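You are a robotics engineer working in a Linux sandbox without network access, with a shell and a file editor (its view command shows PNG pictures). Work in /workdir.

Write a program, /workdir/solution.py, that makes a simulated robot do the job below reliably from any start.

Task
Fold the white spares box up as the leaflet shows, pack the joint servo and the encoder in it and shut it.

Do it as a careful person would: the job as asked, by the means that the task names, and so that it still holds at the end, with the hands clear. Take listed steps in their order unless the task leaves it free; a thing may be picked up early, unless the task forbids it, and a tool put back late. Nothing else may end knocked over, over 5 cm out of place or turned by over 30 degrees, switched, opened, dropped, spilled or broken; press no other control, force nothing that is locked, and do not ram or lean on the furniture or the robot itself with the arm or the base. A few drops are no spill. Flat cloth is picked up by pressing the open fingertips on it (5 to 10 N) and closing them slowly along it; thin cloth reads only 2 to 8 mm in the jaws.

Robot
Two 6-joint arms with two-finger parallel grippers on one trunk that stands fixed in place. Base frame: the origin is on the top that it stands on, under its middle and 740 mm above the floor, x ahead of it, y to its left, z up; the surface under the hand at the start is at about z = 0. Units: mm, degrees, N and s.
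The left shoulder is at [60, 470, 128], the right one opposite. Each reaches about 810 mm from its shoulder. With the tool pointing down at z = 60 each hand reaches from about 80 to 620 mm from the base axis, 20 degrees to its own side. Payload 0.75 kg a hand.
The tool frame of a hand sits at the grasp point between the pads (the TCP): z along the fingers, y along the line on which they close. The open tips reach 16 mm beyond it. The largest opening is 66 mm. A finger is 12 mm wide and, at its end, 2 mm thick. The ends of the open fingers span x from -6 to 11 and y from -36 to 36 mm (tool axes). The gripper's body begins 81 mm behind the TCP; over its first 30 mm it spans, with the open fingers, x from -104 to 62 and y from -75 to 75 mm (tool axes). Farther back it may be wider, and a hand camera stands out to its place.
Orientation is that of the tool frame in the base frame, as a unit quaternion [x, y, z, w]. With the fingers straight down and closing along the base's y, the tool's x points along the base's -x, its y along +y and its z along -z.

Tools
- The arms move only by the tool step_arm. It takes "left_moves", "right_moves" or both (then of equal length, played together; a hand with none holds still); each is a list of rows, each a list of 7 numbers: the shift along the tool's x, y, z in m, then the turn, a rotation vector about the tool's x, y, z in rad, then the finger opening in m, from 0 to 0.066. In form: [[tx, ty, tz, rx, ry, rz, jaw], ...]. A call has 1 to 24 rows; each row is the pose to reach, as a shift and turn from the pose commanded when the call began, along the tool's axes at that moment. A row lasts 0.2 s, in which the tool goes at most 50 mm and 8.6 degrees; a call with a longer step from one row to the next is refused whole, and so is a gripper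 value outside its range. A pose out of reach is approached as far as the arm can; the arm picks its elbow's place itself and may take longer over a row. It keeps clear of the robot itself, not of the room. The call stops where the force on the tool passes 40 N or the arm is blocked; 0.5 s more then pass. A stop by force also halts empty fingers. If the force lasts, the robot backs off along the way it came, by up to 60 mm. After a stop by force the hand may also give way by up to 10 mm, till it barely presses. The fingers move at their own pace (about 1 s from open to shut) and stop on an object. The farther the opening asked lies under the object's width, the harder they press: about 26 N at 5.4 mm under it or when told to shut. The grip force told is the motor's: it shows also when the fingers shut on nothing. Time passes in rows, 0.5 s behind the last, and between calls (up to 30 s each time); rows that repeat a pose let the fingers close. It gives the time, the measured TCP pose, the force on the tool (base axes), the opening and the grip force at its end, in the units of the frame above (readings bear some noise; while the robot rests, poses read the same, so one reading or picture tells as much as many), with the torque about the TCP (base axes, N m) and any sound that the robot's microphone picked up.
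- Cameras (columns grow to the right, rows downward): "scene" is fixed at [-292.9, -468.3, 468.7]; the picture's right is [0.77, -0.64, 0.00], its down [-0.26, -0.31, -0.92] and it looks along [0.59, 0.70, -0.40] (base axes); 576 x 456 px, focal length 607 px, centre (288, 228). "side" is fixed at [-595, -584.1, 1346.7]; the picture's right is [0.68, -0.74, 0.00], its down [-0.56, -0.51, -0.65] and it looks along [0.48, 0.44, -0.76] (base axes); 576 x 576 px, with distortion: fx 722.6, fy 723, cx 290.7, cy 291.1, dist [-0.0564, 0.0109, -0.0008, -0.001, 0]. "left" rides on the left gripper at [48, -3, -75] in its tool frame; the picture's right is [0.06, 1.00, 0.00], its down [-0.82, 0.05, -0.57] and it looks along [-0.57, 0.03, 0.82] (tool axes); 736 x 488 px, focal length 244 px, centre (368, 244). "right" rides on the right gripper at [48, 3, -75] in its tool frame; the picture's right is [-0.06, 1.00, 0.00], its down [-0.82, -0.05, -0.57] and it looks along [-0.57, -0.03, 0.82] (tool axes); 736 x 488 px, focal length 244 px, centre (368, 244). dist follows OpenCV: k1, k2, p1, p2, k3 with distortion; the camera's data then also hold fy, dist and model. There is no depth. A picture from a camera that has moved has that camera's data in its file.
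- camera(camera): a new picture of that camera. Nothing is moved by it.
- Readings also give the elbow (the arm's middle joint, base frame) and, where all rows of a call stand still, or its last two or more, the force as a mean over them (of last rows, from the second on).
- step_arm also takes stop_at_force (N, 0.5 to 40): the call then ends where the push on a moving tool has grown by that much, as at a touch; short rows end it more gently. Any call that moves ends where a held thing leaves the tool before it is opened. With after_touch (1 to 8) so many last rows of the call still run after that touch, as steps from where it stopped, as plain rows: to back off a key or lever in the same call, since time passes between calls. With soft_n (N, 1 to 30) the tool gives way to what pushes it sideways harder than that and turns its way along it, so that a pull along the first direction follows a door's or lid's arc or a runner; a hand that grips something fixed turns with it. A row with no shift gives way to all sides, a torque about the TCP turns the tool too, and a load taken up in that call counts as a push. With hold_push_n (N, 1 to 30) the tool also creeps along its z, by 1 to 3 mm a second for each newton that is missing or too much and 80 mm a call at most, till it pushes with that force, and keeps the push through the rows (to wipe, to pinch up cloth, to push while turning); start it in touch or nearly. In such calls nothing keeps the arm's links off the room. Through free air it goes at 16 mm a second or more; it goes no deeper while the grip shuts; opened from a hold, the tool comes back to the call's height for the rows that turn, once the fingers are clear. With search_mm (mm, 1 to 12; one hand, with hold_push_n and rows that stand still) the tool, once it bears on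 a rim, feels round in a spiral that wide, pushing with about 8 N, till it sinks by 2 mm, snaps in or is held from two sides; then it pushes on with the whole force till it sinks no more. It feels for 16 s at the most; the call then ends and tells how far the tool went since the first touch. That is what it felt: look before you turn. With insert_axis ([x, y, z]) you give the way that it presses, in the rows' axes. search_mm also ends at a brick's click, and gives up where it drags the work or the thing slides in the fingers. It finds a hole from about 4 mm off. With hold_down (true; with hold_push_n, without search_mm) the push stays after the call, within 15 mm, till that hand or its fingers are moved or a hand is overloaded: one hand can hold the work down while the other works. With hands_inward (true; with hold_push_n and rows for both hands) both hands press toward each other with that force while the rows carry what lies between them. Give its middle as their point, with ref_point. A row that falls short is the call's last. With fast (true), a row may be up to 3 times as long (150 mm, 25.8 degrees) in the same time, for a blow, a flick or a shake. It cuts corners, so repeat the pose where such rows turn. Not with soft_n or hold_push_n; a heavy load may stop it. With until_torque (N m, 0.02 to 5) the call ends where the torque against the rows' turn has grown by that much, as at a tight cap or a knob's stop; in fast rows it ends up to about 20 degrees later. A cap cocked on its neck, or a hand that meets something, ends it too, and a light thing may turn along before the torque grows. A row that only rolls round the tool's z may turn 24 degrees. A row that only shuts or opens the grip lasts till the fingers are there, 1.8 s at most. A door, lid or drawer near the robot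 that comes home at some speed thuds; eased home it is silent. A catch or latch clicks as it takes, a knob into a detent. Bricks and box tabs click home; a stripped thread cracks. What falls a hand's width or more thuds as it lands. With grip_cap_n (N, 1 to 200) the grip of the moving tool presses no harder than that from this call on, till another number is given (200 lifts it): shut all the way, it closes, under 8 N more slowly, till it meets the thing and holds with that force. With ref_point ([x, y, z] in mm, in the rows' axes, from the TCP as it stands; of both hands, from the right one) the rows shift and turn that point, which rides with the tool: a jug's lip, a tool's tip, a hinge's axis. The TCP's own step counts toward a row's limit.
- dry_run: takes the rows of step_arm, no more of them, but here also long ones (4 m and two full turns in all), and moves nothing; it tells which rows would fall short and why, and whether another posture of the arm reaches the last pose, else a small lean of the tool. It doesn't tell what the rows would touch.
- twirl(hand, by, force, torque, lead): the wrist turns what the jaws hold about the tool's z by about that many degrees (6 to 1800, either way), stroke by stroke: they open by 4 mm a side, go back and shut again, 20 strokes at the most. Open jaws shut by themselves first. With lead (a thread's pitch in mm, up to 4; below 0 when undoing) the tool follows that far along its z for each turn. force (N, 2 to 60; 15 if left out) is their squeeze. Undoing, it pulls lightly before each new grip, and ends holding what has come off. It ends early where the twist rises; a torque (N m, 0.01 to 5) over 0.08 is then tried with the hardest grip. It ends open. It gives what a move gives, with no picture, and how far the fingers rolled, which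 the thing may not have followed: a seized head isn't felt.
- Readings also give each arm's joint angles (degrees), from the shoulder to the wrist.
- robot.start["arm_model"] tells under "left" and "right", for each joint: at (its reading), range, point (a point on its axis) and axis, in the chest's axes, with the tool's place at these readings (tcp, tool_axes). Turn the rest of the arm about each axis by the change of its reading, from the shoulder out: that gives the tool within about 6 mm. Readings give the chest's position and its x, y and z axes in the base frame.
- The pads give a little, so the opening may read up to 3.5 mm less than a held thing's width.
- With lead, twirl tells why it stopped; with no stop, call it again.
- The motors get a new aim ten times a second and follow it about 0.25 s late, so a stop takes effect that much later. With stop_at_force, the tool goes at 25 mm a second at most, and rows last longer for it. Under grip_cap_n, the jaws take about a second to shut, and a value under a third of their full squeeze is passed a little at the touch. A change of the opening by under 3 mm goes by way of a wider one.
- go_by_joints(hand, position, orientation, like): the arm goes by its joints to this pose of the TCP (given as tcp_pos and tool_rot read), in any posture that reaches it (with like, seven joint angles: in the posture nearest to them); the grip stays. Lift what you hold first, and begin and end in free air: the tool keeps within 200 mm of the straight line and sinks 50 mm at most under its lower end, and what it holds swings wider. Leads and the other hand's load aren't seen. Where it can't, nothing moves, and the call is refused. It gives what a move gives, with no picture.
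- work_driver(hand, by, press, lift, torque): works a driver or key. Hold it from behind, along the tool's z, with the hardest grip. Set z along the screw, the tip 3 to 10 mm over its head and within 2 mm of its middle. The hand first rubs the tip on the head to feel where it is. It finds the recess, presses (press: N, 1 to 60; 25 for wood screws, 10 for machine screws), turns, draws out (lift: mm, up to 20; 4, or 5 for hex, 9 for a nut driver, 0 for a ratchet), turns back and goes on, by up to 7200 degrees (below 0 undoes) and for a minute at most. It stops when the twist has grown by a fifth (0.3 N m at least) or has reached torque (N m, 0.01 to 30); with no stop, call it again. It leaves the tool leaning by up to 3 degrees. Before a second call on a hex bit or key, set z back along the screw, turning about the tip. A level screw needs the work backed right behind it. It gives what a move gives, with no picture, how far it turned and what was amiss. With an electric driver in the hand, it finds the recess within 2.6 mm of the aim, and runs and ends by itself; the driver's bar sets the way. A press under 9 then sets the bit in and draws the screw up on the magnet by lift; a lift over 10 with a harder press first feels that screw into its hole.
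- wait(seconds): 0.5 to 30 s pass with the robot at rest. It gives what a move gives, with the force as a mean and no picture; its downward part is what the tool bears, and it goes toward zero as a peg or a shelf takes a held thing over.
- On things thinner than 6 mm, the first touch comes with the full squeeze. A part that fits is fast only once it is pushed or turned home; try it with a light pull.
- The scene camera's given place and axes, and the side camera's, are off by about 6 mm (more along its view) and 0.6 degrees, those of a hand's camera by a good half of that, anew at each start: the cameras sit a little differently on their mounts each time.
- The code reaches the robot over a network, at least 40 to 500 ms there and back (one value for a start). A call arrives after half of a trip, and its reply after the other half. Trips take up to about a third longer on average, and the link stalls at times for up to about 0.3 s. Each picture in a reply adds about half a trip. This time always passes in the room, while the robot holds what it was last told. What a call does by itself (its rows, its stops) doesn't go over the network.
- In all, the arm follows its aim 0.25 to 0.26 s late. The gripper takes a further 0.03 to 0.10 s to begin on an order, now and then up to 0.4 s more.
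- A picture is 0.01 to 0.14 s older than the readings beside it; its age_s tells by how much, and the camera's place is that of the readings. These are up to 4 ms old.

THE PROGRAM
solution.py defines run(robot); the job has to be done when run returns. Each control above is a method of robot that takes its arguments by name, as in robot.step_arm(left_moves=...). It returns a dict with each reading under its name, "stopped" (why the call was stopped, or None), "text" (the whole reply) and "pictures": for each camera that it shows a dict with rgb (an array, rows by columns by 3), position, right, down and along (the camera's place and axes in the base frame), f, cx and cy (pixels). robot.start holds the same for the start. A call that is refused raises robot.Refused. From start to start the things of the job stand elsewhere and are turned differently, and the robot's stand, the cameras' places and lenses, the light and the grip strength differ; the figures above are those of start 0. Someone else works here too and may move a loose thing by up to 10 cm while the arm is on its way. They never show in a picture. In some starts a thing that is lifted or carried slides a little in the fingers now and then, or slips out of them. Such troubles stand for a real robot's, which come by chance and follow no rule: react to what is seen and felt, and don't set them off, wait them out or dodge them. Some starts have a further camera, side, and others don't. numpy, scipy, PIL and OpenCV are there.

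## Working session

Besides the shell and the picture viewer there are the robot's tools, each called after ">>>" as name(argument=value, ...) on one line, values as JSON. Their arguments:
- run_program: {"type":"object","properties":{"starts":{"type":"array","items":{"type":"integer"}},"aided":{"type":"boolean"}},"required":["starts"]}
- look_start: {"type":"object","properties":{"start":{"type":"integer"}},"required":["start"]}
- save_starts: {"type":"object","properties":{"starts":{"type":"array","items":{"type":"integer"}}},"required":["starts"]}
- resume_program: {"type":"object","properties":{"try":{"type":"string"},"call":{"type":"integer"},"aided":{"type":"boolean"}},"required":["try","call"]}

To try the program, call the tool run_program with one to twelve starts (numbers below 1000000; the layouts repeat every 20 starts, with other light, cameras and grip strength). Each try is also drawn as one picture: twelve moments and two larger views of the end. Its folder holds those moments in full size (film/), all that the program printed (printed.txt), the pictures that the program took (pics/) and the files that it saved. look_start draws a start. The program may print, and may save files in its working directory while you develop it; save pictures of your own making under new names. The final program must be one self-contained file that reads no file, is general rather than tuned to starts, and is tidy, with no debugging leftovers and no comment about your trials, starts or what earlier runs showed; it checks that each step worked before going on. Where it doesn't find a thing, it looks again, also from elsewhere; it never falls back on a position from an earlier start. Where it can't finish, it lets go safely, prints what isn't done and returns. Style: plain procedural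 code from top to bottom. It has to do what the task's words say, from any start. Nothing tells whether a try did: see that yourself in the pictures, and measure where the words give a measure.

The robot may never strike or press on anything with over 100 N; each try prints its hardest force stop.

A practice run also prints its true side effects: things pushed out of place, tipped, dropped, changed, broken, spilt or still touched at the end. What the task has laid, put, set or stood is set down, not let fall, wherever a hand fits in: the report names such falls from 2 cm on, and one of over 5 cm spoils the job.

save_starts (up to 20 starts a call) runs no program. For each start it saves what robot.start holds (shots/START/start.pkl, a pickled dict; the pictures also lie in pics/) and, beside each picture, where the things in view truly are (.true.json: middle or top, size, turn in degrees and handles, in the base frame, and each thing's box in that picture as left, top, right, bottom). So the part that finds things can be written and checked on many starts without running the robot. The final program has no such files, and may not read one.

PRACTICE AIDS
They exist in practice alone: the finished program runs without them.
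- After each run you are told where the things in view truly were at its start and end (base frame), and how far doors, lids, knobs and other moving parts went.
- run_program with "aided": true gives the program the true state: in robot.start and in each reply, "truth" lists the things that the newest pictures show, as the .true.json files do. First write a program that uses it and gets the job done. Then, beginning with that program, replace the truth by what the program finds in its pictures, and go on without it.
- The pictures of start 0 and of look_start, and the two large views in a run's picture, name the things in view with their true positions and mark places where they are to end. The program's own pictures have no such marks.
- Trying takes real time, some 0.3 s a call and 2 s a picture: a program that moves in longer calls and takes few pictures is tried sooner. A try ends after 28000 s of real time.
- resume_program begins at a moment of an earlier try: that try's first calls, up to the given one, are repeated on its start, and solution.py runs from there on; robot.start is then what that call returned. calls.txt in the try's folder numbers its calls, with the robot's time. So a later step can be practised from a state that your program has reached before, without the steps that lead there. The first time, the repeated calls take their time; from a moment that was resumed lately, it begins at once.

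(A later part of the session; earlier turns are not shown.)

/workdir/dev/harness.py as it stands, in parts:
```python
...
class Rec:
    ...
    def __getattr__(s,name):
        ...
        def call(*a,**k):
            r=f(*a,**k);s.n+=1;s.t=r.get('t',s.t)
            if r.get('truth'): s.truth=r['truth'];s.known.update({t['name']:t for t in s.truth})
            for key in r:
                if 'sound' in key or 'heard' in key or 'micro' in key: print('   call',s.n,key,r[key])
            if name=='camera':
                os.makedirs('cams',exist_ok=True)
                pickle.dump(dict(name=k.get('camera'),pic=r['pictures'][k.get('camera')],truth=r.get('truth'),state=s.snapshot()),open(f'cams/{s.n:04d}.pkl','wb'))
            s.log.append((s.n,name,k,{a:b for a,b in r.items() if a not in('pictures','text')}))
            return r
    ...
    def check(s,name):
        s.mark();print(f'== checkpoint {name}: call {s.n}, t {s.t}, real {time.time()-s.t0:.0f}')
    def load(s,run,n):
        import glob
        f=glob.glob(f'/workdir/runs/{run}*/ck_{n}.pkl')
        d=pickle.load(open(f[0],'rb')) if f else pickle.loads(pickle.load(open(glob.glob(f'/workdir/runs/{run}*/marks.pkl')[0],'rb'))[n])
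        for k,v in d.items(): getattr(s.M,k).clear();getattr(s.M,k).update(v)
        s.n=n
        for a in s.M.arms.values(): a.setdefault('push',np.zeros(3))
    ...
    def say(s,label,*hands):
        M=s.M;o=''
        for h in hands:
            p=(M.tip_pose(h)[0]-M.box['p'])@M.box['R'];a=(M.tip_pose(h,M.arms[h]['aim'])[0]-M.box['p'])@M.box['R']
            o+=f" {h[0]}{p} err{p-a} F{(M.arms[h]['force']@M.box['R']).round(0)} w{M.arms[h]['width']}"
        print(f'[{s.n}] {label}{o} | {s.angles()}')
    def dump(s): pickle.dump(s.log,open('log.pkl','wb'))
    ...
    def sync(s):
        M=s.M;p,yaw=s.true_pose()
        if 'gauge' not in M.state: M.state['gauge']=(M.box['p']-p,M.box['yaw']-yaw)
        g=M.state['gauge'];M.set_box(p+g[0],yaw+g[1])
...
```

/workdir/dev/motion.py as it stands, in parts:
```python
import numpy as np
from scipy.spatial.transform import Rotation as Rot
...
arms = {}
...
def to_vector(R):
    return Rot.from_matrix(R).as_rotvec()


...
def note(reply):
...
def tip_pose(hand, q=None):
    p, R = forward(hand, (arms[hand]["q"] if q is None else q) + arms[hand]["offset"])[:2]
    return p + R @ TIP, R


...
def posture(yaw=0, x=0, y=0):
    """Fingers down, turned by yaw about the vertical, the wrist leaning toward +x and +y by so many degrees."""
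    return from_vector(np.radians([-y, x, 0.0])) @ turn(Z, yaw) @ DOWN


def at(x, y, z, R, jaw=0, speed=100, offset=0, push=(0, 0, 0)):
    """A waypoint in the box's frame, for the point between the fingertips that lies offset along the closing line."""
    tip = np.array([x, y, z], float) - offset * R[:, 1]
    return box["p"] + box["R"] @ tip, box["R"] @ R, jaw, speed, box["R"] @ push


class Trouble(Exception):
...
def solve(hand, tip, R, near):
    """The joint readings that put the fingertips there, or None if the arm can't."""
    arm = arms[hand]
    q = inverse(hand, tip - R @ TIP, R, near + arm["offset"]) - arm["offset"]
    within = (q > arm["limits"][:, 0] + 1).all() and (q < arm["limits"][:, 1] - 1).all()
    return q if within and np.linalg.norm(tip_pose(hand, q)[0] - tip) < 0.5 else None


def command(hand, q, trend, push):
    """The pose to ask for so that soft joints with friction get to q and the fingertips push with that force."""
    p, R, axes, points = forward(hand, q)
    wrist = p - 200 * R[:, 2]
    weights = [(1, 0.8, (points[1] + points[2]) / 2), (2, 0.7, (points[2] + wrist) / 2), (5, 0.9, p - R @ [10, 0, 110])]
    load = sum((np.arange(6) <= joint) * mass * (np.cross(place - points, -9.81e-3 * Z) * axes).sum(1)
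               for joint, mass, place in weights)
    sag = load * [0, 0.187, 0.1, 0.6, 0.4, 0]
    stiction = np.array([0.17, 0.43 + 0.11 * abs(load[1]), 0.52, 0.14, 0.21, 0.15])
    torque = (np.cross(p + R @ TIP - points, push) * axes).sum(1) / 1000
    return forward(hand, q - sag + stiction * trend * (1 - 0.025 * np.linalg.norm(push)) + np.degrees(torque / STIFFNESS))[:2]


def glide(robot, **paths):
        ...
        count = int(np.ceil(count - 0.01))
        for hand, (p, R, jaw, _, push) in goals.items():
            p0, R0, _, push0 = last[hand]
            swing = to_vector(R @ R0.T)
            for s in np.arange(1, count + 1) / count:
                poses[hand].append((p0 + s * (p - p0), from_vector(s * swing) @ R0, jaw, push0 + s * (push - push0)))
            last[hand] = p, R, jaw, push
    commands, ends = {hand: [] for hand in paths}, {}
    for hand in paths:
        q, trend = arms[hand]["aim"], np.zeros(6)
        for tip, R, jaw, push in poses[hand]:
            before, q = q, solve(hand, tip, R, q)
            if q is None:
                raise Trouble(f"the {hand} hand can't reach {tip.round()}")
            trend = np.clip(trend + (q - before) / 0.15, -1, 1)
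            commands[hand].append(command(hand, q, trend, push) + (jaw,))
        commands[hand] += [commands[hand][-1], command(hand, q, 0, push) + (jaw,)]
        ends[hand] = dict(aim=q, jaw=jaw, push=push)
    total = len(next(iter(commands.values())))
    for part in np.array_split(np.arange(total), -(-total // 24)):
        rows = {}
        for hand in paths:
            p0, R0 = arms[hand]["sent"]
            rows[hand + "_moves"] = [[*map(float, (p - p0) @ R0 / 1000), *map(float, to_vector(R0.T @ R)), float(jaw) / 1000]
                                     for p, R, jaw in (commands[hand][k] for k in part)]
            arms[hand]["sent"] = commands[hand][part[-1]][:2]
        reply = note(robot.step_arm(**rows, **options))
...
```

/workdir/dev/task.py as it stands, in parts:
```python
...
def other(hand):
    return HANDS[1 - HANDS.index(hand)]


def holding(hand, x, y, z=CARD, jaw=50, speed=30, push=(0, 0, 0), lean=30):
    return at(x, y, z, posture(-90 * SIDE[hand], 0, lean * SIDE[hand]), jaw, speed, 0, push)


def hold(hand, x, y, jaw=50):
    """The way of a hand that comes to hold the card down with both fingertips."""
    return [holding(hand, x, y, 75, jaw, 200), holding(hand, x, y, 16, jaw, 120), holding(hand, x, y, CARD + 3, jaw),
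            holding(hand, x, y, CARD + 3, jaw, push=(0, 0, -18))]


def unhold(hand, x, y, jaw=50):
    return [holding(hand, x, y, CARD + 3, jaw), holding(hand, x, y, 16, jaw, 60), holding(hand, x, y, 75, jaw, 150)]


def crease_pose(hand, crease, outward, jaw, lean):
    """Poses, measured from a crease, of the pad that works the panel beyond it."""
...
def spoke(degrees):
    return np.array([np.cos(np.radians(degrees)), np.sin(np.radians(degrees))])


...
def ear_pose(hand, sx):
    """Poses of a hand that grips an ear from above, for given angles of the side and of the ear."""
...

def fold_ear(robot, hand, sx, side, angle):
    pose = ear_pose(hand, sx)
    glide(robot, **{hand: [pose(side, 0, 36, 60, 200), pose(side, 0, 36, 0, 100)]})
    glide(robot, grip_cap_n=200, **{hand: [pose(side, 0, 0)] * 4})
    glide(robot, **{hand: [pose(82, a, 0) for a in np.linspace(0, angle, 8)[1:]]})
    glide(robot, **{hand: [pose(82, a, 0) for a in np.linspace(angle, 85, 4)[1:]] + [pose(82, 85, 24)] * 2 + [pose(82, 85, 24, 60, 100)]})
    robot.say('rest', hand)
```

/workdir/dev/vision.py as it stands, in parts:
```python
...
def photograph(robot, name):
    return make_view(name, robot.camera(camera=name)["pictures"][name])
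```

```bash
cd /workdir
python - <<'EOF'
import re
s=open('dev/task.py').read()
s=s[:s.index('def fold_ear')]+'''def fold_ear(robot, hand, sx, side, rest, angle):
    pose = ear_pose(hand, sx)
    glide(robot, **{hand: [pose(side, rest, 40, 60, 200), pose(side, rest, 40, 0, 100)]})
    glide(robot, grip_cap_n=200, **{hand: [pose(side, rest, 0)] * 4})
    glide(robot, **{hand: [pose(87, a, 0) for a in np.linspace(rest, angle, 9)[1:]]})
    glide(robot, **{hand: [pose(87, a, 0) for a in np.linspace(angle, 85, 4)[1:]] + [pose(87, 85, 24)] * 2 + [pose(87, 85, 24, 60, 100)]})
    robot.say('rest', hand)
'''
open('dev/task.py','w').write(s)
EOF
cat > solution.py <<'EOF'
import sys; sys.path.insert(0,'/workdir/dev')
import task as M
from task import *
from harness import Rec
def run(robot):
    robot=Rec(robot,M); robot.load('038',78); robot.sync()
    for hand,sy,hy in (('left',1,-40),('right',-1,114)):
        h=other(hand)
        glide(robot,**{hand:[at(0,130*sy,100,posture(-90*sy,0,15*sy),36,200)],h:[holding(h,0,hy-20*sy,100,speed=200)]})
        glide(robot,**{h:hold(h,0,hy,60)})
        for sx in(1,-1):
            fold_ear(robot,hand,sx,92,-36,150)
        glide(robot,**{h:unhold(h,0,hy,60)})
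        robot.sync()
    robot.check('ears')
    c,u=np.array([0,-135.6]),(0,-1);width=50.3
    H=lambda z,speed=30,push=(0,0,0):at(0,10,z,posture(0,0,30),0,speed,0,push)
    pose=crease_pose('right',c,u,66,-5)
    glide(robot,right=[pose(57,90,speed=200)],left=[H(100,150)])
    glide(robot,left=[H(16,100),H(4),H(4,push=(0,-5,-19))],right=[pose(width + 7, 14, speed=120)])
    glide(robot,right=[pose(width + 7, 0, speed=30), pose(width + 7, 0, (0,-8))])
    glide(robot,right=[pose(width,0,(-12,-4),15)]);robot.say('pull','right','left')
    glide(robot,right=[pose(*(width * spoke(a)), -11 * spoke(a) + 4 * spoke(a + 90), 20) for a in (15,30,45,60)]);robot.say('60','right')
    glide(robot,right=[pose(*width*spoke(40)),pose(57,30)]);robot.say('rest','right','left')
    pose=crease_pose('right',np.array([0,-83.1]),u,30,-10)
    glide(robot,right=[pose(110,2),pose(100,2,(-5,0),20)]);robot.say('in','right')
    glide(robot,right=[pose(out,z,(-3,1)) for out,z in ((90,20),(75,40),(55,58),(35,70),(15,76),(-5,78))]);robot.say('up','right')
    glide(robot,right=[pose(15,76),pose(70,66),pose(90,130)]);robot.say('rest','right','left')
    robot.check('curled')
    def P(y,z,lean,jaw,speed=30,push=(0,0,0)):
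        return at(0,y,z,posture(0,0,-lean),jaw,speed,jaw/2,push)
    glide(robot,right=[P(-170,120,25,50,120),P(-165,70,50,50,100),P(-110,80,50,50)]);robot.say('start','right')
    for y,z,lean,jaw,f in ((-68,86,50,50,0),(-59,74,45,50,3),(-56,62,35,46,5),(-56,52,25,40,6),(-58,41,20,33,6)):
        glide(robot,right=[P(y,z,lean,jaw,30,(0,0,-f))]);robot.say(str((y,z)),'right')
        if tip_pose('right')[0][2]-tip_pose('right',arms['right']['aim'])[0][2]>10: break
    photograph(robot,'scene');photograph(robot,'right');photograph(robot,'left')
    robot.dump()
EOF
```

```text
(no output)
```

>>> resume_program(try="038_start11", call=78, aided=true)

```text
start 11: the program ran to its end; ended at 320 s after 45 calls; force stops 0; side effects: spares box is still touched; spares box inner is still touched; picture: runs/039_start11/film.png
truly, at the start (base frame, mm): white spares box middle [225.0, 24.0, 2.0], turned 18.0 degrees; joint servo middle [158.0, -214.0, 10.0], turned -31.0 degrees; white spares box inside top [225.0, 25.0, 3.0], turned 18.0 degrees; encoder middle [461.0, -129.0, 10.0], turned -26.0 degrees; white spares box right side middle [322.0, 55.0, 2.0], turned to -0.0 degrees (shut 90.0, open 0.0); white spares box right front ear middle [354.0, -48.0, 2.0], turned to -0.0 degrees (shut 90.0, open 0.0); white spares box right back ear middle [289.0, 155.0, 2.0], turned to 0.0 degrees (shut 90.0, open 0.0); white spares box front wall middle [258.0, -77.0, 2.0], turned to -0.0 degrees (shut 90.0, open 0.0); white spares box wall top middle [266.0, -104.0, 2.0], turned to -0.0 degrees (shut 90.0, open 0.0); white spares box back wall middle [193.0, 125.0, 2.0], turned to -0.0 degrees (shut 90.0, open 0.0); white spares box inner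 wall middle [275.0, -130.0, 2.0], turned to 0.0 degrees (shut 90.0, open 0.0); leaflet middle [607.0, 26.0, 133.0], turned -90.0 degrees; red patch lead middle [317.0, -291.0, 3.0]; white spares box left side middle [129.0, -7.0, 2.0], turned to -0.0 degrees (shut 90.0, open 0.0); white spares box right lid wing middle [248.0, 252.0, 2.0], turned to 0.0 degrees (shut 90.0, open 0.0); white spares box left front ear middle [162.0, -109.0, 2.0], turned to -0.0 degrees (shut 90.0, open 0.0)
truly, at the end (base frame, mm): white spares box middle [209.0, 44.0, 2.0], turned 7.0 degrees; joint servo middle [158.0, -214.0, 10.0], turned -31.0 degrees; white spares box inside top [209.0, 46.0, 3.0], turned 7.0 degrees; encoder middle [461.0, -129.0, 10.0], turned -26.0 degrees; white spares box wall top middle [219.0, -37.0, 54.0], turned to 10.9 degrees (shut 90.0, open 0.0); white spares box inner wall middle [216.0, -19.0, 41.0], turned to 122.8 degrees (shut 90.0, open 0.0); white spares box front wall middle [219.0, -37.0, 26.0], turned to 89.0 degrees (shut 90.0, open 0.0); white spares box left front ear middle [169.0, -39.0, 28.0], turned to 89.5 degrees (shut 90.0, open 0.0); white spares box right side middle [287.0, 53.0, 26.0], turned to 85.8 degrees (shut 90.0, open 0.0); white spares box right back ear middle [251.0, 133.0, 28.0], turned to 78.6 degrees (shut 90.0, open 0.0); white spares box left side middle [131.0, 36.0, 26.0], turned to 85.8 degrees (shut 90.0, open 0.0); white spares box left back ear middle [149.0, 122.0, 28.0], turned to 77.8 degrees (shut 90.0, open 0.0); white spares box back wall middle [197.0, 150.0, 2.0], turned to 0.1 degrees (shut 90.0, open 0.0); white spares box lid middle [186.0, 250.0, 2.0], turned to -0.1 degrees (shut 90.0,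 open 0.0); white spares box right lid wing middle [276.0, 264.0, 2.0], turned to 0.5 degrees (shut 90.0, open 0.0); white spares box left lid wing middle [95.0, 243.0, 2.0], turned to 0.2 degrees (shut 90.0, open 0.0)
truly, parts that move: white spares box right side turns from 90 (shut) to 0 (open) degrees: -0 at the start, -0 to 159.3 on the way, 85.8 at the end; white spares box right front ear turns from 90 (shut) to 0 (open) degrees: -0 at the start, -73.2 to 149.6 on the way, 89.5 at the end; white spares box right back ear turns from 90 (shut) to 0 (open) degrees: 0 at the start, -73.1 to 149.6 on the way, 78.6 at the end; white spares box front wall turns from 90 (shut) to 0 (open) degrees: -0 at the start, -0 to 89.1 on the way, 89 at the end; white spares box wall top turns from 90 (shut) to 0 (open) degrees: -0 at the start, -1.3 to 13.4 on the way, 10.9 at the end; white spares box back wall turns from 90 (shut) to 0 (open) degrees: -0 at the start, -0.1 to 0.3 on the way, 0.1 at the end; white spares box inner wall turns from 90 (shut) to 0 (open) degrees: 0 at the start, -0.1 to 122.8 on the way, 122.8 at the end; white spares box left side turns from 90 (shut) to 0 (open) degrees: -0 at the start, -0 to 157.7 on the way, 85.8 at the end
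0] rest l[-42.5  81.1  90.3] err[-1.3  0.9 -0.1] F[-1.  2. -2.] w23.8 | box[209, 43, 2],6,t0 LBE=78 RS=87 LS=86 RFE=-38 LFE=-38 RBE=79
[98] rest r[ 41.  -83.2  90.8] err[-0.3 -0.1  0.3] F[-2. -1. -2.] w23.8 | box[209, 43, 2],6,t0 LBE=78 RBE=79 RFE=79 RS=87 LS=86
[103] rest r[-42.4 -82.3  90.4] err[-1.1  0.9 -0. ] F[3. 5. 0.] w24.3 | box[209, 43, 2],6,t0 LBE=78 RBE=79 LFE=79 LS=88 RFE=79
== checkpoint ears: call 104, t 272.4, real 170
[109] pull r[   1.3 -152.1    4.1] err[1.3 0.9 1.2] F[ -4. -19.   5.] w65.9 l[ 0.2 10.3  2.7] err[ 0.2  0.3 -1.3] F[ 2.  5. 19.] w0.1 | box[209, 44, 1],6,t0 RS=87 RBE=79 RFE=79 LS=88 LBE=78 LFE=79
[110] 60 r[  -0.1 -122.7   43.8] err[-0.1  5.2 -2.6] F[ 1. -4.  2.] w65.8 | box[209, 45, 2],7,t0 IW=52 WT=12 FW=3 RFE=79 LFE=79 RS=87 RBE=79 LS=88 LBE=78
[111] rest r[   0.1 -160.5   33.2] err[ 0.1 -0.7  0.3] F[ 2.  0. -0.] w65.6 l[ 0.4 11.4  2.9] err[ 0.4  1.4 -1.1] F[ 3.  3. 17.] w0.1 | box[209, 45, 2],7,t0 IW=24 WT=1 RS=87 RBE=79 LS=88 LBE=78 RFE=79 LFE=79
[112] in r[   1.1 -164.1    6.6] err[1.1 4.2 2. ] F[3. 1. 2.] w31.3 | box[209, 45, 2],7,t0 IW=19 WT=-1 RS=87 RBE=79 LS=88 LBE=78 RFE=79 LFE=79
[113] up r[  0.6 -59.1  85.8] err[0.6 4.2 5.2] F[ 0. -1.  2.] w30.8 | box[209, 45, 2],7,t0 IW=44 WT=10 RS=83 FW=75 RBE=79 LS=84 LBE=78 RFE=87 LFE=87
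[114] rest r[   1.4 -158.5  132.6] err[ 1.4 -0.1  0. ] F[3. 3. 0.] w30.2 l[ 0.4 11.3  2.9] err[ 0.4  1.3 -1.1] F[ 3.  3. 18.] w0.1 | box[209, 45, 2],7,t0 RS=83 RBE=79 LS=84 LBE=78 IW=25 RFE=79 LFE=79 FW=36 WT=1
== checkpoint curled: call 114, t 304.9, real 226
[115] start r[   0.8 -126.4   60.4] err[ 0.8 -0.3 -0.4] F[-1. -2. -1.] w50.4 | box[209, 45, 2],7,t0 IW=31 WT=4 FW=59 RS=82 RBE=79 RFE=83 LS=83 LBE=78 LFE=84
[116] (-68, 86) r[  0.4 -84.   66.9] err[0.4 0.1 0. ] F[ 3.  1. -1.] w50.3 | box[209, 45, 2],7,t0 IW=32 WT=5 FW=86 RFE=89 LFE=89 RS=82 RBE=79 LS=83 LBE=78
[117] (-59, 74) r[  0.7 -77.5  56.4] err[ 0.7 -0.9  0.1] F[-1. -1.  2.] w51.1 | box[209, 45, 2],7,t0 WT=12 IW=52 FW=85 RFE=89 LFE=89 RS=82 RBE=79 LS=83 LBE=78
[118] (-56, 62) r[  0.8 -77.8  46. ] err[ 0.8 -3.  -2.9] F[-0. -1.  1.] w46.5 | box[209, 45, 2],7,t0 WT=13 IW=83 FW=82 RFE=88 LFE=88 RS=82 RBE=79 LS=83 LBE=78
[119] (-56, 52) r[  0.9 -76.6  41.6] err[ 0.9 -2.5 -1.9] F[-0. -2.  1.] w41.0 | box[209, 45, 2],7,t0 WT=12 IW=101 FW=84 RFE=88 LFE=88 RS=83 RBE=79 LS=83 LBE=78
[120] (-58, 41) r[  0.1 -75.2  32.5] err[ 0.1 -1.6 -2.8] F[-1. -1.  1.] w33.7 | box[209, 45, 2],7,t0 WT=11 IW=123 FW=89 RFE=90 LFE=90 RS=86 RBE=79 LS=86 LBE=78
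```

```bash
cd /workdir
cat > solution.py <<'EOF'
import sys; sys.path.insert(0,'/workdir/dev')
import task as M
from task import *
from harness import Rec
def run(robot):
    robot=Rec(robot,M); robot.load('039',120); robot.sync()
    H=lambda z,speed=30,push=(0,0,0),y=10:at(0,y,z,posture(0,0,30),0,speed,0,push)
    def P(y,z,lean,jaw,speed=30,push=(0,0,0)):
        return at(0,y,z,posture(0,0,-lean),jaw,speed,jaw/2,push)
    glide(robot,left=[H(4),H(20,60),H(80,100,y=70)]);robot.say('free','right')
    for y,z,lean,jaw,f in ((-60,30,8,27,5),(-62,22,0,24,3),(-68,18,0,18,3),(-72,18,0,13,3)):
        glide(robot,right=[P(y,z,lean,jaw,30,(0,0,-f))]*2);robot.say(str((y,z)),'right')
    glide(robot,grip_cap_n=200,right=[P(-79.6,18,0,0,30,(0,0,-3))]*4);robot.say('shut','right')
    photograph(robot,'scene');photograph(robot,'right');photograph(robot,'left')
    glide(robot,right=[P(-79.6,18,0,0,30,(0,0,-18))]*2);robot.say('down','right')
    robot.dump()
EOF
```

```text
(no output)
```

>>> resume_program(try="039_start11", call=120, aided=true)

```text
start 11: the program ran to its end; ended at 334 s after 10 calls; force stops 0; side effects: spares box front is still touched; spares box inner is still touched; picture: runs/040_start11/film.png
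truly, at the start (base frame, mm): white spares box middle [225.0, 24.0, 2.0], turned 18.0 degrees; joint servo middle [158.0, -214.0, 10.0], turned -31.0 degrees; white spares box inside top [225.0, 25.0, 3.0], turned 18.0 degrees; encoder middle [461.0, -129.0, 10.0], turned -26.0 degrees; white spares box right side middle [322.0, 55.0, 2.0], turned to -0.0 degrees (shut 90.0, open 0.0); white spares box right front ear middle [354.0, -48.0, 2.0], turned to -0.0 degrees (shut 90.0, open 0.0); white spares box right back ear middle [289.0, 155.0, 2.0], turned to 0.0 degrees (shut 90.0, open 0.0); white spares box front wall middle [258.0, -77.0, 2.0], turned to -0.0 degrees (shut 90.0, open 0.0); white spares box wall top middle [266.0, -104.0, 2.0], turned to -0.0 degrees (shut 90.0, open 0.0); white spares box back wall middle [193.0, 125.0, 2.0], turned to -0.0 degrees (shut 90.0, open 0.0); white spares box inner wall middle [275.0, -130.0, 2.0], turned to 0.0 degrees (shut 90.0, open 0.0); leaflet middle [607.0, 26.0, 133.0], turned -90.0 degrees; red patch lead middle [317.0, -291.0, 3.0]; white spares box left side middle [129.0, -7.0, 2.0], turned to -0.0 degrees (shut 90.0, open 0.0); white spares box right lid wing middle [248.0, 252.0, 2.0], turned to 0.0 degrees (shut 90.0, open 0.0); white spares box left front ear middle [162.0, -109.0, 2.0], turned to -0.0 degrees (shut 90.0, open 0.0)
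truly, at the end (base frame, mm): white spares box middle [210.0, 45.0, 2.0], turned 7.0 degrees; joint servo middle [158.0, -214.0, 10.0], turned -31.0 degrees; white spares box inside top [210.0, 47.0, 4.0], turned 7.0 degrees; encoder middle [461.0, -129.0, 10.0], turned -26.0 degrees; white spares box inner wall middle [219.0, -30.0, 30.0], turned to 120.0 degrees (shut 90.0, open 0.0); white spares box wall top middle [219.0, -33.0, 52.0], turned to 59.4 degrees (shut 90.0, open 0.0); white spares box front wall middle [220.0, -36.0, 26.0], turned to 90.5 degrees (shut 90.0, open 0.0); white spares box right front ear middle [267.0, -27.0, 27.0], turned to 90.0 degrees (shut 90.0, open 0.0); white spares box left front ear middle [171.0, -39.0, 27.0], turned to 90.0 degrees (shut 90.0, open 0.0); white spares box right back ear middle [251.0, 134.0, 29.0], turned to 78.6 degrees (shut 90.0, open 0.0); white spares box left back ear middle [150.0, 123.0, 29.0], turned to 77.4 degrees (shut 90.0, open 0.0); white spares box back wall middle [198.0, 151.0, 3.0], turned to -0.8 degrees (shut 90.0, open 0.0); white spares box right side middle [287.0, 54.0, 27.0], turned to 87.8 degrees (shut 90.0, open 0.0); white spares box left side middle [133.0, 36.0, 27.0], turned to 87.8 degrees (shut 90.0, open 0.0); white spares box lid middle [187.0, 251.0, 3.0], turned to -0.3 degrees (shut 90.0, open 0.0); white spares box right lid wing middle [277.0, 264.0, 3.0], turned to 0.5 degrees (shut 90.0, open 0.0)
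truly, parts that move: white spares box right side turns from 90 (shut) to 0 (open) degrees: -0 at the start, -0 to 91 on the way, 87.8 at the end; white spares box right front ear turns from 90 (shut) to 0 (open) degrees: -0 at the start, -37.8 to 149 on the way, 90 at the end; white spares box right back ear turns from 90 (shut) to 0 (open) degrees: 0 at the start, -37.9 to 150.1 on the way, 78.6 at the end; white spares box front wall turns from 90 (shut) to 0 (open) degrees: -0 at the start, -0 to 90.6 on the way, 90.5 at the end; white spares box wall top turns from 90 (shut) to 0 (open) degrees: -0 at the start, -1.1 to 59.4 on the way, 59.4 at the end; white spares box back wall turns from 90 (shut) to 0 (open) degrees: -0 at the start, -1.3 to 0.1 on the way, -0.8 at the end; white spares box inner wall turns from 90 (shut) to 0 (open) degrees: 0 at the start, -0.1 to 128.4 on the way, 120 at the end; white spares box left side turns from 90 (shut) to 0 (open) degrees: -0 at the start, -0 to 94.2 on the way, 87.8 at the end
[121] free r[ -0.3 -75.2  32.8] err[-0.3 -1.5 -2.6] F[-2. -2.  2.] w33.5 | box[209, 44, 2],6,t0 WT=10 IW=124 FW=89 RFE=90 LFE=90 RBE=79 LBE=78 RS=86 LS=86
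[122] (-60, 30) r[ -0.4 -73.9  28.2] err[-0.4 -0.5  0. ] F[-1. -1.  2.] w27.2 | box[209, 40, 2],6,t0 IW=128 WT=12 FW=90 RFE=90 LFE=90 RBE=79 LBE=77 RS=86 LS=86
[123] (-62, 22) r[  0.8 -73.3  26.4] err[0.8 0.7 4.4] F[-1. -4.  5.] w25.0 | box[210, 42, 2],7,t0 IW=127 WT=20 FW=90 RFE=90 LFE=90 RBE=79 LBE=77 RS=86 LS=86
[124] (-68, 18) r[  1.3 -74.7  26.2] err[1.3 2.3 8.2] F[-1. -2.  6.] w20.5 | box[210, 42, 2],7,t0 IW=126 WT=27 FW=90 RFE=90 LFE=90 RBE=79 LBE=77 RS=87 LS=87
[125] (-72, 18) r[  1.1 -76.4  26. ] err[1.1 2.1 8. ] F[-3. -7.  4.] w16.3 | box[210, 43, 2],7,t0 IW=125 WT=37 FW=90 RFE=90 LFE=90 RBE=79 LBE=77 RS=87 LS=87
[126] shut r[  1.2 -78.6  24.6] err[1.2 1.  6.6] F[-1. -4.  5.] w11.0 | box[210, 44, 2],7,t0 IW=123 WT=50 FW=90 RFE=90 LFE=90 RBE=79 LBE=77 RS=87 LS=87
[130] down r[  1.7 -78.9  24. ] err[1.7 0.7 6. ] F[ 1.  0. 22.] w8.1 | box[210, 45, 2],7,t1 IW=120 WT=59 FW=90 RFE=90 LFE=90 RBE=79 LBE=77 RS=88 LS=88
```

```bash
cd /workdir
python - <<'EOF'
s=open('dev/harness.py').read()
s=s.replace("""            for key in r:
                if 'sound' in key or 'heard' in key or 'micro' in key: print('   call',s.n,key,r[key])
""","""            for line in r.get('text','').split('\\n'):
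                if any(w in line for w in('click','thud','sound','heard','micro','crack')) and 'truth' not in line: print('   call',s.n,[k for k in r if isinstance(r[k],str) and k!='text'],line[:200])
""")
open('dev/harness.py','w').write(s)
EOF
cat > solution.py <<'EOF'
import sys; sys.path.insert(0,'/workdir/dev')
import task as M
from task import *
from harness import Rec
def run(robot):
    robot=Rec(robot,M); robot.load('039',115); robot.sync()
    H=lambda z,speed=30,push=(0,0,0),y=10:at(0,y,z,posture(0,0,30),0,speed,0,push)
    def P(y,z,lean,jaw,speed=30,push=(0,0,0)):
        return at(0,y,z,posture(0,0,-lean),jaw,speed,jaw/2,push)
    for y,z,lean,jaw,f in ((-100,68,50,40,(0,0)),(-80,70,50,40,(2,-1)),(-73,67,45,40,(7,-5)),(-68,61,38,38,(6,-7)),(-65,54,30,35,(3,-8)),(-65,47,25,32,(1,-9)),(-66,41,20,30,(-1,-9))):
        glide(robot,right=[P(y,z,lean,jaw,20,(0,*f))]);robot.say(str((y,z)),'right')
    glide(robot,left=[H(4),H(20,60),H(80,100,y=70)]);robot.say('free','right')
    for y,z,lean,jaw,f in ((-64,32,8,23,5),(-64,22,0,22,3),(-68,18,0,18,3),(-72,18,0,13,3)):
        glide(robot,right=[P(y,z,lean,jaw,30,(0,0,-f))]*2);robot.say(str((y,z)),'right')
    glide(robot,grip_cap_n=200,right=[P(-79.6,18,0,0,30,(0,0,-3))]*4);robot.say('shut','right')
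    glide(robot,right=[P(-79.6,18,0,0,30,(0,0,-18))]*2);robot.say('down','right')
    robot.dump()
EOF
```

```text
(no output)
```

>>> resume_program(try="040_start11", call=115, aided=true)

```text
start 11: the program crashed; ended at 332 s after 12 calls; force stops 0; side effects: spares box front is still touched; spares box inner is still touched; picture: runs/041_start11/film.png
truly, at the start (base frame, mm): white spares box middle [225.0, 24.0, 2.0], turned 18.0 degrees; joint servo middle [158.0, -214.0, 10.0], turned -31.0 degrees; white spares box inside top [225.0, 25.0, 3.0], turned 18.0 degrees; encoder middle [461.0, -129.0, 10.0], turned -26.0 degrees; white spares box right side middle [322.0, 55.0, 2.0], turned to -0.0 degrees (shut 90.0, open 0.0); white spares box right front ear middle [354.0, -48.0, 2.0], turned to -0.0 degrees (shut 90.0, open 0.0); white spares box right back ear middle [289.0, 155.0, 2.0], turned to 0.0 degrees (shut 90.0, open 0.0); white spares box front wall middle [258.0, -77.0, 2.0], turned to -0.0 degrees (shut 90.0, open 0.0); white spares box wall top middle [266.0, -104.0, 2.0], turned to -0.0 degrees (shut 90.0, open 0.0); white spares box back wall middle [193.0, 125.0, 2.0], turned to -0.0 degrees (shut 90.0, open 0.0); white spares box inner wall middle [275.0, -130.0, 2.0], turned to 0.0 degrees (shut 90.0, open 0.0); leaflet middle [607.0, 26.0, 133.0], turned -90.0 degrees; red patch lead middle [317.0, -291.0, 3.0]; white spares box left side middle [129.0, -7.0, 2.0], turned to -0.0 degrees (shut 90.0, open 0.0); white spares box right lid wing middle [248.0, 252.0, 2.0], turned to 0.0 degrees (shut 90.0, open 0.0); white spares box left front ear middle [162.0, -109.0, 2.0], turned to -0.0 degrees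 (shut 90.0, open 0.0)
truly, at the end (base frame, mm): white spares box middle [209.0, 43.0, 2.0], turned 7.0 degrees; joint servo middle [158.0, -214.0, 10.0], turned -31.0 degrees; white spares box inside top [209.0, 45.0, 3.0], turned 7.0 degrees; encoder middle [461.0, -129.0, 10.0], turned -26.0 degrees; white spares box inner wall middle [217.0, -26.0, 32.0], turned to 124.6 degrees (shut 90.0, open 0.0); white spares box wall top middle [218.0, -35.0, 53.0], turned to 39.0 degrees (shut 90.0, open 0.0); white spares box front wall middle [219.0, -37.0, 26.0], turned to 90.4 degrees (shut 90.0, open 0.0); white spares box right front ear middle [266.0, -29.0, 27.0], turned to 89.9 degrees (shut 90.0, open 0.0); white spares box left front ear middle [170.0, -40.0, 27.0], turned to 89.9 degrees (shut 90.0, open 0.0); white spares box right back ear middle [250.0, 132.0, 27.0], turned to 78.5 degrees (shut 90.0, open 0.0); white spares box left back ear middle [149.0, 121.0, 27.0], turned to 77.3 degrees (shut 90.0, open 0.0); white spares box back wall middle [197.0, 149.0, 2.0], turned to -0.0 degrees (shut 90.0, open 0.0); white spares box right side middle [286.0, 52.0, 26.0], turned to 87.6 degrees (shut 90.0, open 0.0); white spares box left side middle [132.0, 35.0, 26.0], turned to 87.6 degrees (shut 90.0, open 0.0); white spares box lid middle [185.0, 249.0, 2.0], turned to 0.0 degrees (shut 90.0, open 0.0); white spares box right lid wing middle [275.0, 263.0, 2.0], turned to 0.5 degrees (shut 90.0, open 0.0)
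truly, parts that move: white spares box right side turns from 90 (shut) to 0 (open) degrees: -0 at the start, -0 to 91 on the way, 87.6 at the end; white spares box right front ear turns from 90 (shut) to 0 (open) degrees: -0 at the start, -37.8 to 149 on the way, 89.9 at the end; white spares box right back ear turns from 90 (shut) to 0 (open) degrees: 0 at the start, -37.9 to 150.1 on the way, 78.5 at the end; white spares box front wall turns from 90 (shut) to 0 (open) degrees: -0 at the start, -0 to 91.3 on the way, 90.4 at the end; white spares box wall top turns from 90 (shut) to 0 (open) degrees: -0 at the start, -1.1 to 44.5 on the way, 39 at the end; white spares box back wall turns from 90 (shut) to 0 (open) degrees: -0 at the start, -0.1 to 0.1 on the way, -0 at the end; white spares box inner wall turns from 90 (shut) to 0 (open) degrees: 0 at the start, -0.1 to 124.8 on the way, 124.6 at the end; white spares box left side turns from 90 (shut) to 0 (open) degrees: -0 at the start, -0 to 94.2 on the way, 87.6 at the end
[116] (-100, 68) r[   1.7 -112.1   54.7] err[1.7 0.7 2. ] F[ 1.  0. -0.] w40.1 | box[209, 44, 2],7,t0 WT=5 IW=32 FW=69 RFE=85 RS=81 LFE=86 RBE=79 LBE=78 LS=83
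[117] (-80, 70) r[  1.2 -92.9  56. ] err[ 1.2 -0.1  1.3] F[ 2. -2.  2.] w40.4 | box[209, 44, 2],7,t0 WT=5 IW=32 FW=84 RFE=88 LFE=89 RS=81 RBE=79 LBE=78 LS=83
[118] (-73, 67) r[  0.  -85.8  54.4] err[0.  1.3 1.5] F[ 0. -3.  3.] w40.9 | box[209, 44, 2],6,t0 WT=7 IW=37 FW=90 RFE=91 LFE=90 RS=81 RBE=79 LBE=78 LS=83
[119] (-68, 61) r[  0.1 -81.8  51.4] err[0.1 1.2 2.1] F[-1. -6.  4.] w38.8 | box[209, 44, 2],6,t0 WT=15 IW=51 FW=91 RFE=96 LFE=98 RS=81 RBE=79 LBE=78 LS=83
[120] (-65, 54) r[  0.4 -78.6  46.6] err[0.4 1.5 1.4] F[-0. -3.  7.] w35.7 | box[209, 44, 2],6,t0 WT=38 FW=91 IW=58 RFE=95 LFE=94 RS=81 RBE=79 LBE=78 LS=83
[121] (-65, 47) r[  0.3 -78.1  45.7] err[0.3 1.4 5.4] F[-1. -1. 10.] w32.9 | box[209, 44, 2],6,t0 WT=39 IW=67 FW=91 RFE=94 LFE=94 RS=82 RBE=79 LBE=78 LS=83
[122] (-66, 41) r[  0.3 -78.5  44.8] err[0.3 1.6 8.9] F[ 1.  1. 14.] w30.9 | box[209, 44, 1],6,t0 WT=39 IW=78 FW=91 RFE=94 LFE=94 RS=83 RBE=79 LBE=78 LS=83
[123] free r[  0.3 -79.5  43. ] err[0.3 0.6 7.1] F[ 1.  1. 14.] w30.8 | box[209, 44, 2],6,t0 WT=40 FW=91 IW=85 RFE=93 LFE=93 RBE=79 LBE=78 RS=84 LS=84
[124] (-64, 32) r[ -0.  -73.7  34. ] err[-0.   1.7  3.6] F[-1. -3.  3.] w23.5 | box[209, 43, 2],6,t0 WT=40 IW=103 FW=89 RFE=89 LFE=89 RBE=79 LBE=78 RS=85 LS=85
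[125] (-64, 22) r[  0.7 -72.8  27.4] err[0.7 2.2 5.4] F[-2. -4.  2.] w22.7 | box[209, 44, 2],7,t0 IW=111 WT=41 FW=90 RFE=90 LFE=90 RBE=79 LBE=77 RS=86 LS=86
[126] (-68, 18) r[  1.2 -73.9  25.5] err[1.2 3.1 7.5] F[1. 5. 7.] w18.9 | box[209, 45, 2],7,t0 IW=115 WT=44 FW=90 RFE=90 LFE=90 RBE=79 LBE=77 RS=87 LS=87
Traceback (most recent call last):
  File "solution.py", line 14, in run
    glide(robot,right=[P(y,z,lean,jaw,30,(0,0,-f))]*2);robot.say(str((y,z)),'right')
    ~~~~~^^^^^^^^^^^^^^^^^^^^^^^^^^^^^^^^^^^^^^^^^^^^^
  File "/workdir/dev/motion.py", line 176, in glide
    raise Trouble(hitches[0])
motion.Trouble: stopped in row 4 (right hand): the held thing left the tool; the commanded pose is now the measured one
```

```bash
cd /workdir
python - <<'EOF'
s=open('dev/motion.py').read()
a=s.index("    total = len(next(iter(commands.values())))");b=s.index("    for hand in paths:\n        arms[hand].update(ends[hand])")
s=s[:a]+'''    done, total = 0, len(next(iter(commands.values())))
    while done < total:
        count = -(-(total - done) // -(-(total - done) // 24))
        rows = {}
        for hand in paths:
            p0, R0 = arms[hand]["sent"]
            rows[hand + "_moves"] = [[*map(float, (p - p0) @ R0 / 1000), *map(float, to_vector(R0.T @ R)), float(jaw) / 1000]
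                                     for p, R, jaw in commands[hand][done:done + count]]
            arms[hand]["sent"] = commands[hand][done + count - 1][:2]
        reply = note(robot.step_arm(**rows, **options))
        hitches = [str(value) for key, value in reply.items() if value and (key == "stopped" or "out of reach" in key)]
        if hitches:
            for hand in paths:
                arms[hand].update(sent=arms[hand]["read"], aim=arms[hand]["q"], push=np.zeros(3))
            slip = re.match(r"stopped in row (\\d+).*held thing left", hitches[0])
            if not slip:
                raise Trouble(hitches[0])
            count = max(1, int(slip[1]) - 1)
            print('   slip', hitches[0][:40])
        done += count
'''+s[b:]
s=s.replace("import numpy as np","import re\n\nimport numpy as np",1)
open('dev/motion.py','w').write(s)
s=open('dev/task.py').read()
s=s[:s.index('def fold_ear')]+'''def fold_ear(robot, hand, sx, side, rest, angle, wait):
    pose = ear_pose(hand, sx)
    glide(robot, **{hand: [pose(side, rest, 40, 60, 200), pose(side, rest, 40, 0, 100)]})
    glide(robot, grip_cap_n=200, **{hand: [pose(side, rest, 0)] * 4})
    glide(robot, **{hand: [pose(91, a, 0) for a in np.linspace(rest, angle, 9)[1:]]})
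    robot.say('max', hand)
    if wait:
        robot.wait(seconds=wait)
    glide(robot, **{hand: [pose(91, a, 0) for a in np.linspace(angle, 92, 4)[1:]] + [pose(91, 92, 24)] * 2 + [pose(91, 92, 24, 60, 100)]})
    robot.say('rest', hand)
'''
open('dev/task.py','w').write(s)
EOF
cat > solution.py <<'EOF'
import sys; sys.path.insert(0,'/workdir/dev')
import task as M
from task import *
from harness import Rec
def run(robot):
    robot=Rec(robot,M); robot.load('038',78); robot.sync()
    for hand,sy,hy,angle,wait in (('left',1,-40,155,0),('right',-1,114,157,4)):
        h=other(hand)
        glide(robot,**{hand:[at(0,130*sy,100,posture(-90*sy,0,15*sy),36,200)],h:[holding(h,0,hy-20*sy,100,speed=200)]})
        glide(robot,**{h:hold(h,0,hy,60)})
        for sx in(1,-1):
            fold_ear(robot,hand,sx,92,-36,angle,wait)
        glide(robot,**{h:unhold(h,0,hy,60)})
        robot.sync()
    robot.check('ears')
    c,u=np.array([0,-135.6]),(0,-1);width=50.3
    H=lambda z,speed=30,push=(0,0,0),y=10:at(0,y,z,posture(0,0,30),0,speed,0,push)
    pose=crease_pose('right',c,u,66,-5)
    glide(robot,right=[pose(57,90,speed=200)],left=[H(100,150)])
    glide(robot,left=[H(16,100),H(4),H(4,push=(0,-5,-19))],right=[pose(width + 7, 14, speed=120)])
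    glide(robot,right=[pose(width + 7, 0, speed=30), pose(width + 7, 0, (0,-8))])
    glide(robot,right=[pose(width,0,(-12,-4),15)])
    glide(robot,right=[pose(*(width * spoke(a)), -11 * spoke(a) + 4 * spoke(a + 90), 20) for a in (15,30,45,55)]);robot.say('55','right')
    glide(robot,right=[pose(*width*spoke(40)),pose(57,30)]);robot.say('rest','right','left')
    pose=crease_pose('right',np.array([0,-83.1]),u,30,-10)
    glide(robot,right=[pose(110,2),pose(100,2,(-5,0),20)]);robot.say('in','right')
    glide(robot,right=[pose(out,z,(-3,1)) for out,z in ((90,20),(75,40),(55,58),(35,70),(15,76),(-5,78))]);robot.say('up','right')
    glide(robot,right=[pose(15,76),pose(70,66),pose(90,130)]);robot.say('rest','right','left')
    robot.check('curled')
    def P(y,z,lean,jaw,speed=30,push=(0,0,0)):
        return at(0,y,z,posture(0,0,-lean),jaw,speed,jaw/2,push)
    glide(robot,right=[P(-170,120,25,50,120),P(-165,70,50,50,100),P(-100,68,50,40),P(-80,70,50,40)]);robot.say('start','right')
    for y,z,lean,jaw,f in ((-73,67,45,40,(7,-5)),(-68,60,38,38,(6,-7)),(-66,53,30,35,(3,-8)),(-66,47,25,32,(1,-9)),(-67,41,20,30,(-1,-9))):
        glide(robot,right=[P(y,z,lean,jaw,20,(0,*f))]);robot.say(str((y,z)),'right')
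    glide(robot,left=[H(4),H(20,60),H(80,100,y=70)]);robot.say('free','right')
    for y,z,lean,jaw,f in ((-64,32,8,23,5),(-64,22,0,22,3),(-68,18,0,18,3),(-72,18,0,13,3)):
        glide(robot,right=[P(y,z,lean,jaw,30,(0,0,-f))]*2);robot.say(str((y,z)),'right')
    glide(robot,grip_cap_n=200,right=[P(-79.6,18,0,0,30,(0,0,-3))]*4);robot.say('shut','right')
    glide(robot,right=[P(-79.6,18,0,0,30,(0,0,-18))]*2);robot.say('down','right')
    robot.dump()
EOF
```

```text
(no output)
```

>>> resume_program(try="041_start11", call=78, aided=true)

```text
start 11: the program crashed; ended at 261 s after 23 calls; force stops 0; side effects: spares box back is still touched; spares box left front ear is still touched; picture: runs/042_start11/film.png
truly, at the start (base frame, mm): white spares box middle [225.0, 24.0, 2.0], turned 18.0 degrees; joint servo middle [158.0, -214.0, 10.0], turned -31.0 degrees; white spares box inside top [225.0, 25.0, 3.0], turned 18.0 degrees; encoder middle [461.0, -129.0, 10.0], turned -26.0 degrees; white spares box right side middle [322.0, 55.0, 2.0], turned to -0.0 degrees (shut 90.0, open 0.0); white spares box right front ear middle [354.0, -48.0, 2.0], turned to -0.0 degrees (shut 90.0, open 0.0); white spares box right back ear middle [289.0, 155.0, 2.0], turned to 0.0 degrees (shut 90.0, open 0.0); white spares box front wall middle [258.0, -77.0, 2.0], turned to -0.0 degrees (shut 90.0, open 0.0); white spares box wall top middle [266.0, -104.0, 2.0], turned to -0.0 degrees (shut 90.0, open 0.0); white spares box back wall middle [193.0, 125.0, 2.0], turned to -0.0 degrees (shut 90.0, open 0.0); white spares box inner wall middle [275.0, -130.0, 2.0], turned to 0.0 degrees (shut 90.0, open 0.0); leaflet middle [607.0, 26.0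, 133.0], turned -90.0 degrees; red patch lead middle [317.0, -291.0, 3.0]; white spares box left side middle [129.0, -7.0, 2.0], turned to -0.0 degrees (shut 90.0, open 0.0); white spares box right lid wing middle [248.0, 252.0, 2.0], turned to 0.0 degrees (shut 90.0, open 0.0); white spares box left front ear middle [162.0, -109.0, 2.0], turned to -0.0 degrees (shut 90.0, open 0.0)
truly, at the end (base frame, mm): white spares box middle [209.0, 43.0, 2.0], turned 6.0 degrees; joint servo middle [158.0, -214.0, 10.0], turned -31.0 degrees; white spares box inside top [209.0, 45.0, 3.0], turned 6.0 degrees; encoder middle [461.0, -129.0, 10.0], turned -26.0 degrees; white spares box left front ear middle [128.0, -69.0, 26.0], turned to -35.1 degrees (shut 90.0, open 0.0); white spares box back wall middle [197.0, 148.0, 1.0], turned to -0.1 degrees (shut 90.0, open 0.0); white spares box left back ear middle [151.0, 120.0, 25.0], turned to 80.9 degrees (shut 90.0, open 0.0); white spares box right back ear middle [249.0, 130.0, 26.0], turned to 81.1 degrees (shut 90.0, open 0.0); white spares box lid middle [186.0, 249.0, 2.0], turned to 0.3 degrees (shut 90.0, open 0.0); white spares box front wall middle [221.0, -63.0, 2.0], turned to 0.1 degrees (shut 90.0, open 0.0); white spares box wall top middle [224.0, -91.0, 2.0], turned to 0.2 degrees (shut 90.0, open 0.0); white spares box left side middle [133.0, 34.0, 26.0], turned to 91.4 degrees (shut 90.0, open 0.0); white spares box inner wall middle [227.0, -118.0, 2.0], turned to -0.0 degrees (shut 90.0, open 0.0); white spares box left lid wing middle [95.0, 242.0, 2.0], turned to 0.2 degrees (shut 90.0, open 0.0); white spares box right lid wing middle [276.0, 262.0, 2.0], turned to 0.6 degrees (shut 90.0, open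 0.0); white spares box right side middle [285.0, 51.0, 26.0], turned to 90.2 degrees (shut 90.0, open 0.0)
truly, parts that move: white spares box right side turns from 90 (shut) to 0 (open) degrees: -0 at the start, -0 to 91 on the way, 90.2 at the end; white spares box right front ear turns from 90 (shut) to 0 (open) degrees: -0 at the start, -37.8 to 155.5 on the way, 90.7 at the end; white spares box right back ear turns from 90 (shut) to 0 (open) degrees: 0 at the start, -37.9 to 154.7 on the way, 81.1 at the end; white spares box front wall turns from 90 (shut) to 0 (open) degrees: -0 at the start, -0 to 0.2 on the way, 0.1 at the end; white spares box wall top turns from 90 (shut) to 0 (open) degrees: -0 at the start, -0 to 0.2 on the way, 0.2 at the end; white spares box back wall turns from 90 (shut) to 0 (open) degrees: -0 at the start, -0.1 to 0.1 on the way, -0.1 at the end; white spares box inner wall turns from 90 (shut) to 0 (open) degrees: 0 at the start, 0 to 0 on the way, -0 at the end; white spares box left side turns from 90 (shut) to 0 (open) degrees: -0 at the start, -0 to 94.2 on the way, 91.4 at the end
[84] max l[57.7 38.9 29.7] err[-1.4 -1.6  1.5] F[-2.  3. -1.] w1.9 | box[208, 43, 2],6,t0 RBE=155 RS=90 LS=94 LFE=-38 RFE=-38 LBE=-34
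[85] rest l[35.5 75.3 88.2] err[ 0.4 -0.   0.4] F[ 0. -2. -0.] w24.0 | box[208, 43, 2],6,t0 RBE=81 LS=94 RS=90 LFE=-38 RFE=-38 LBE=-34
[89] max l[-58.7  40.   27.3] err[ 0.5 -0.4 -0.9] F[-1. -0. -1.] w2.2 | box[208, 42, 2],6,t0 LBE=153 LS=92 RS=90 LFE=-38 RFE=-38 RBE=81
[90] rest l[-35.8  76.5  87.7] err[-0.8  1.2 -0.1] F[-1.  6. -3.] w23.9 | box[208, 42, 2],6,t0 LBE=81 LS=91 RS=90 LFE=-38 RFE=-38 RBE=81
[97] max r[ 58.5 -40.1  28.4] err[-1.9  2.8  0.1] F[ 0.  2. -1.] w2.1 | box[209, 43, 2],6,t0 RFE=156 RS=89 LBE=81 RBE=81 LS=91
[99] rest r[ 35.2 -79.3  88.1] err[ 0.2 -1.   0.3] F[ 0. -3. -1.] w23.8 | box[209, 43, 2],6,t0 LBE=81 RBE=81 RFE=91 RS=90 LS=91
Traceback (most recent call last):
  File "solution.py", line 12, in run
    fold_ear(robot,hand,sx,92,-36,angle,wait)
    ~~~~~~~~^^^^^^^^^^^^^^^^^^^^^^^^^^^^^^^^^
  File "/workdir/dev/task.py", line 160, in fold_ear
    glide(robot, **{hand: [pose(91, a, 0) for a in np.linspace(rest, angle, 9)[1:]]})
    ~~~~~^^^^^^^^^^^^^^^^^^^^^^^^^^^^^^^^^^^^^^^^^^^^^^^^^^^^^^^^^^^^^^^^^^^^^^^^^^^^
  File "/workdir/dev/motion.py", line 160, in glide
    raise Trouble(f"the {hand} hand can't reach {tip.round()}")
motion.Trouble: the right hand can't reach [159.  -5.  30.]
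```

```bash
cd /workdir; python - <<'EOF'
s=open('dev/motion.py').read()
s=s.replace('''def command(hand''','''def within_reach(hand, path):
    """The first part of a path, as far as the arm's joints can follow it."""
    q = arms[hand]["aim"]
    for k, (tip, R, *_) in enumerate(path):
        q = solve(hand, tip, R, q)
        if q is None:
            return path[:k]
    return path


def command(hand''')
open('dev/motion.py','w').write(s)
s=open('dev/task.py').read()
s=s[:s.index('def fold_ear')]+'''def fold_ear(robot, hand, sx, side, rest, wait):
    pose = ear_pose(hand, sx)
    glide(robot, **{hand: [pose(side, rest, 40, 60, 200), pose(side, rest, 40, 0, 100)]})
    glide(robot, grip_cap_n=200, **{hand: [pose(side, rest, 0)] * 4})
    roll = within_reach(hand, [pose(91, a, 0) for a in [*np.linspace(rest, 141, 14)[1:], 146, 151, 155]])
    glide(robot, **{hand: roll})
    robot.say('max', hand)
    if wait:
        robot.wait(seconds=wait)
    glide(robot, **{hand: [pose(91, a, 0) for a in (134, 113, 92)] + [pose(91, 92, 24)] * 2 + [pose(91, 92, 24, 60, 100)]})
    robot.say('rest', hand)
'''
open('dev/task.py','w').write(s)
s=open('solution.py').read()
a=s.index("    robot=Rec");b=s.index("    robot.check('ears')")
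s=s[:a]+"""    robot=Rec(robot,M); robot.load('042',99); robot.sync()
    fold_ear(robot,'right',-1,92,-36,4)
    glide(robot,left=unhold('left',0,114,60))
    robot.sync()
"""+s[b:]
open('solution.py','w').write(s)
EOF
```

```text
(no output)
```

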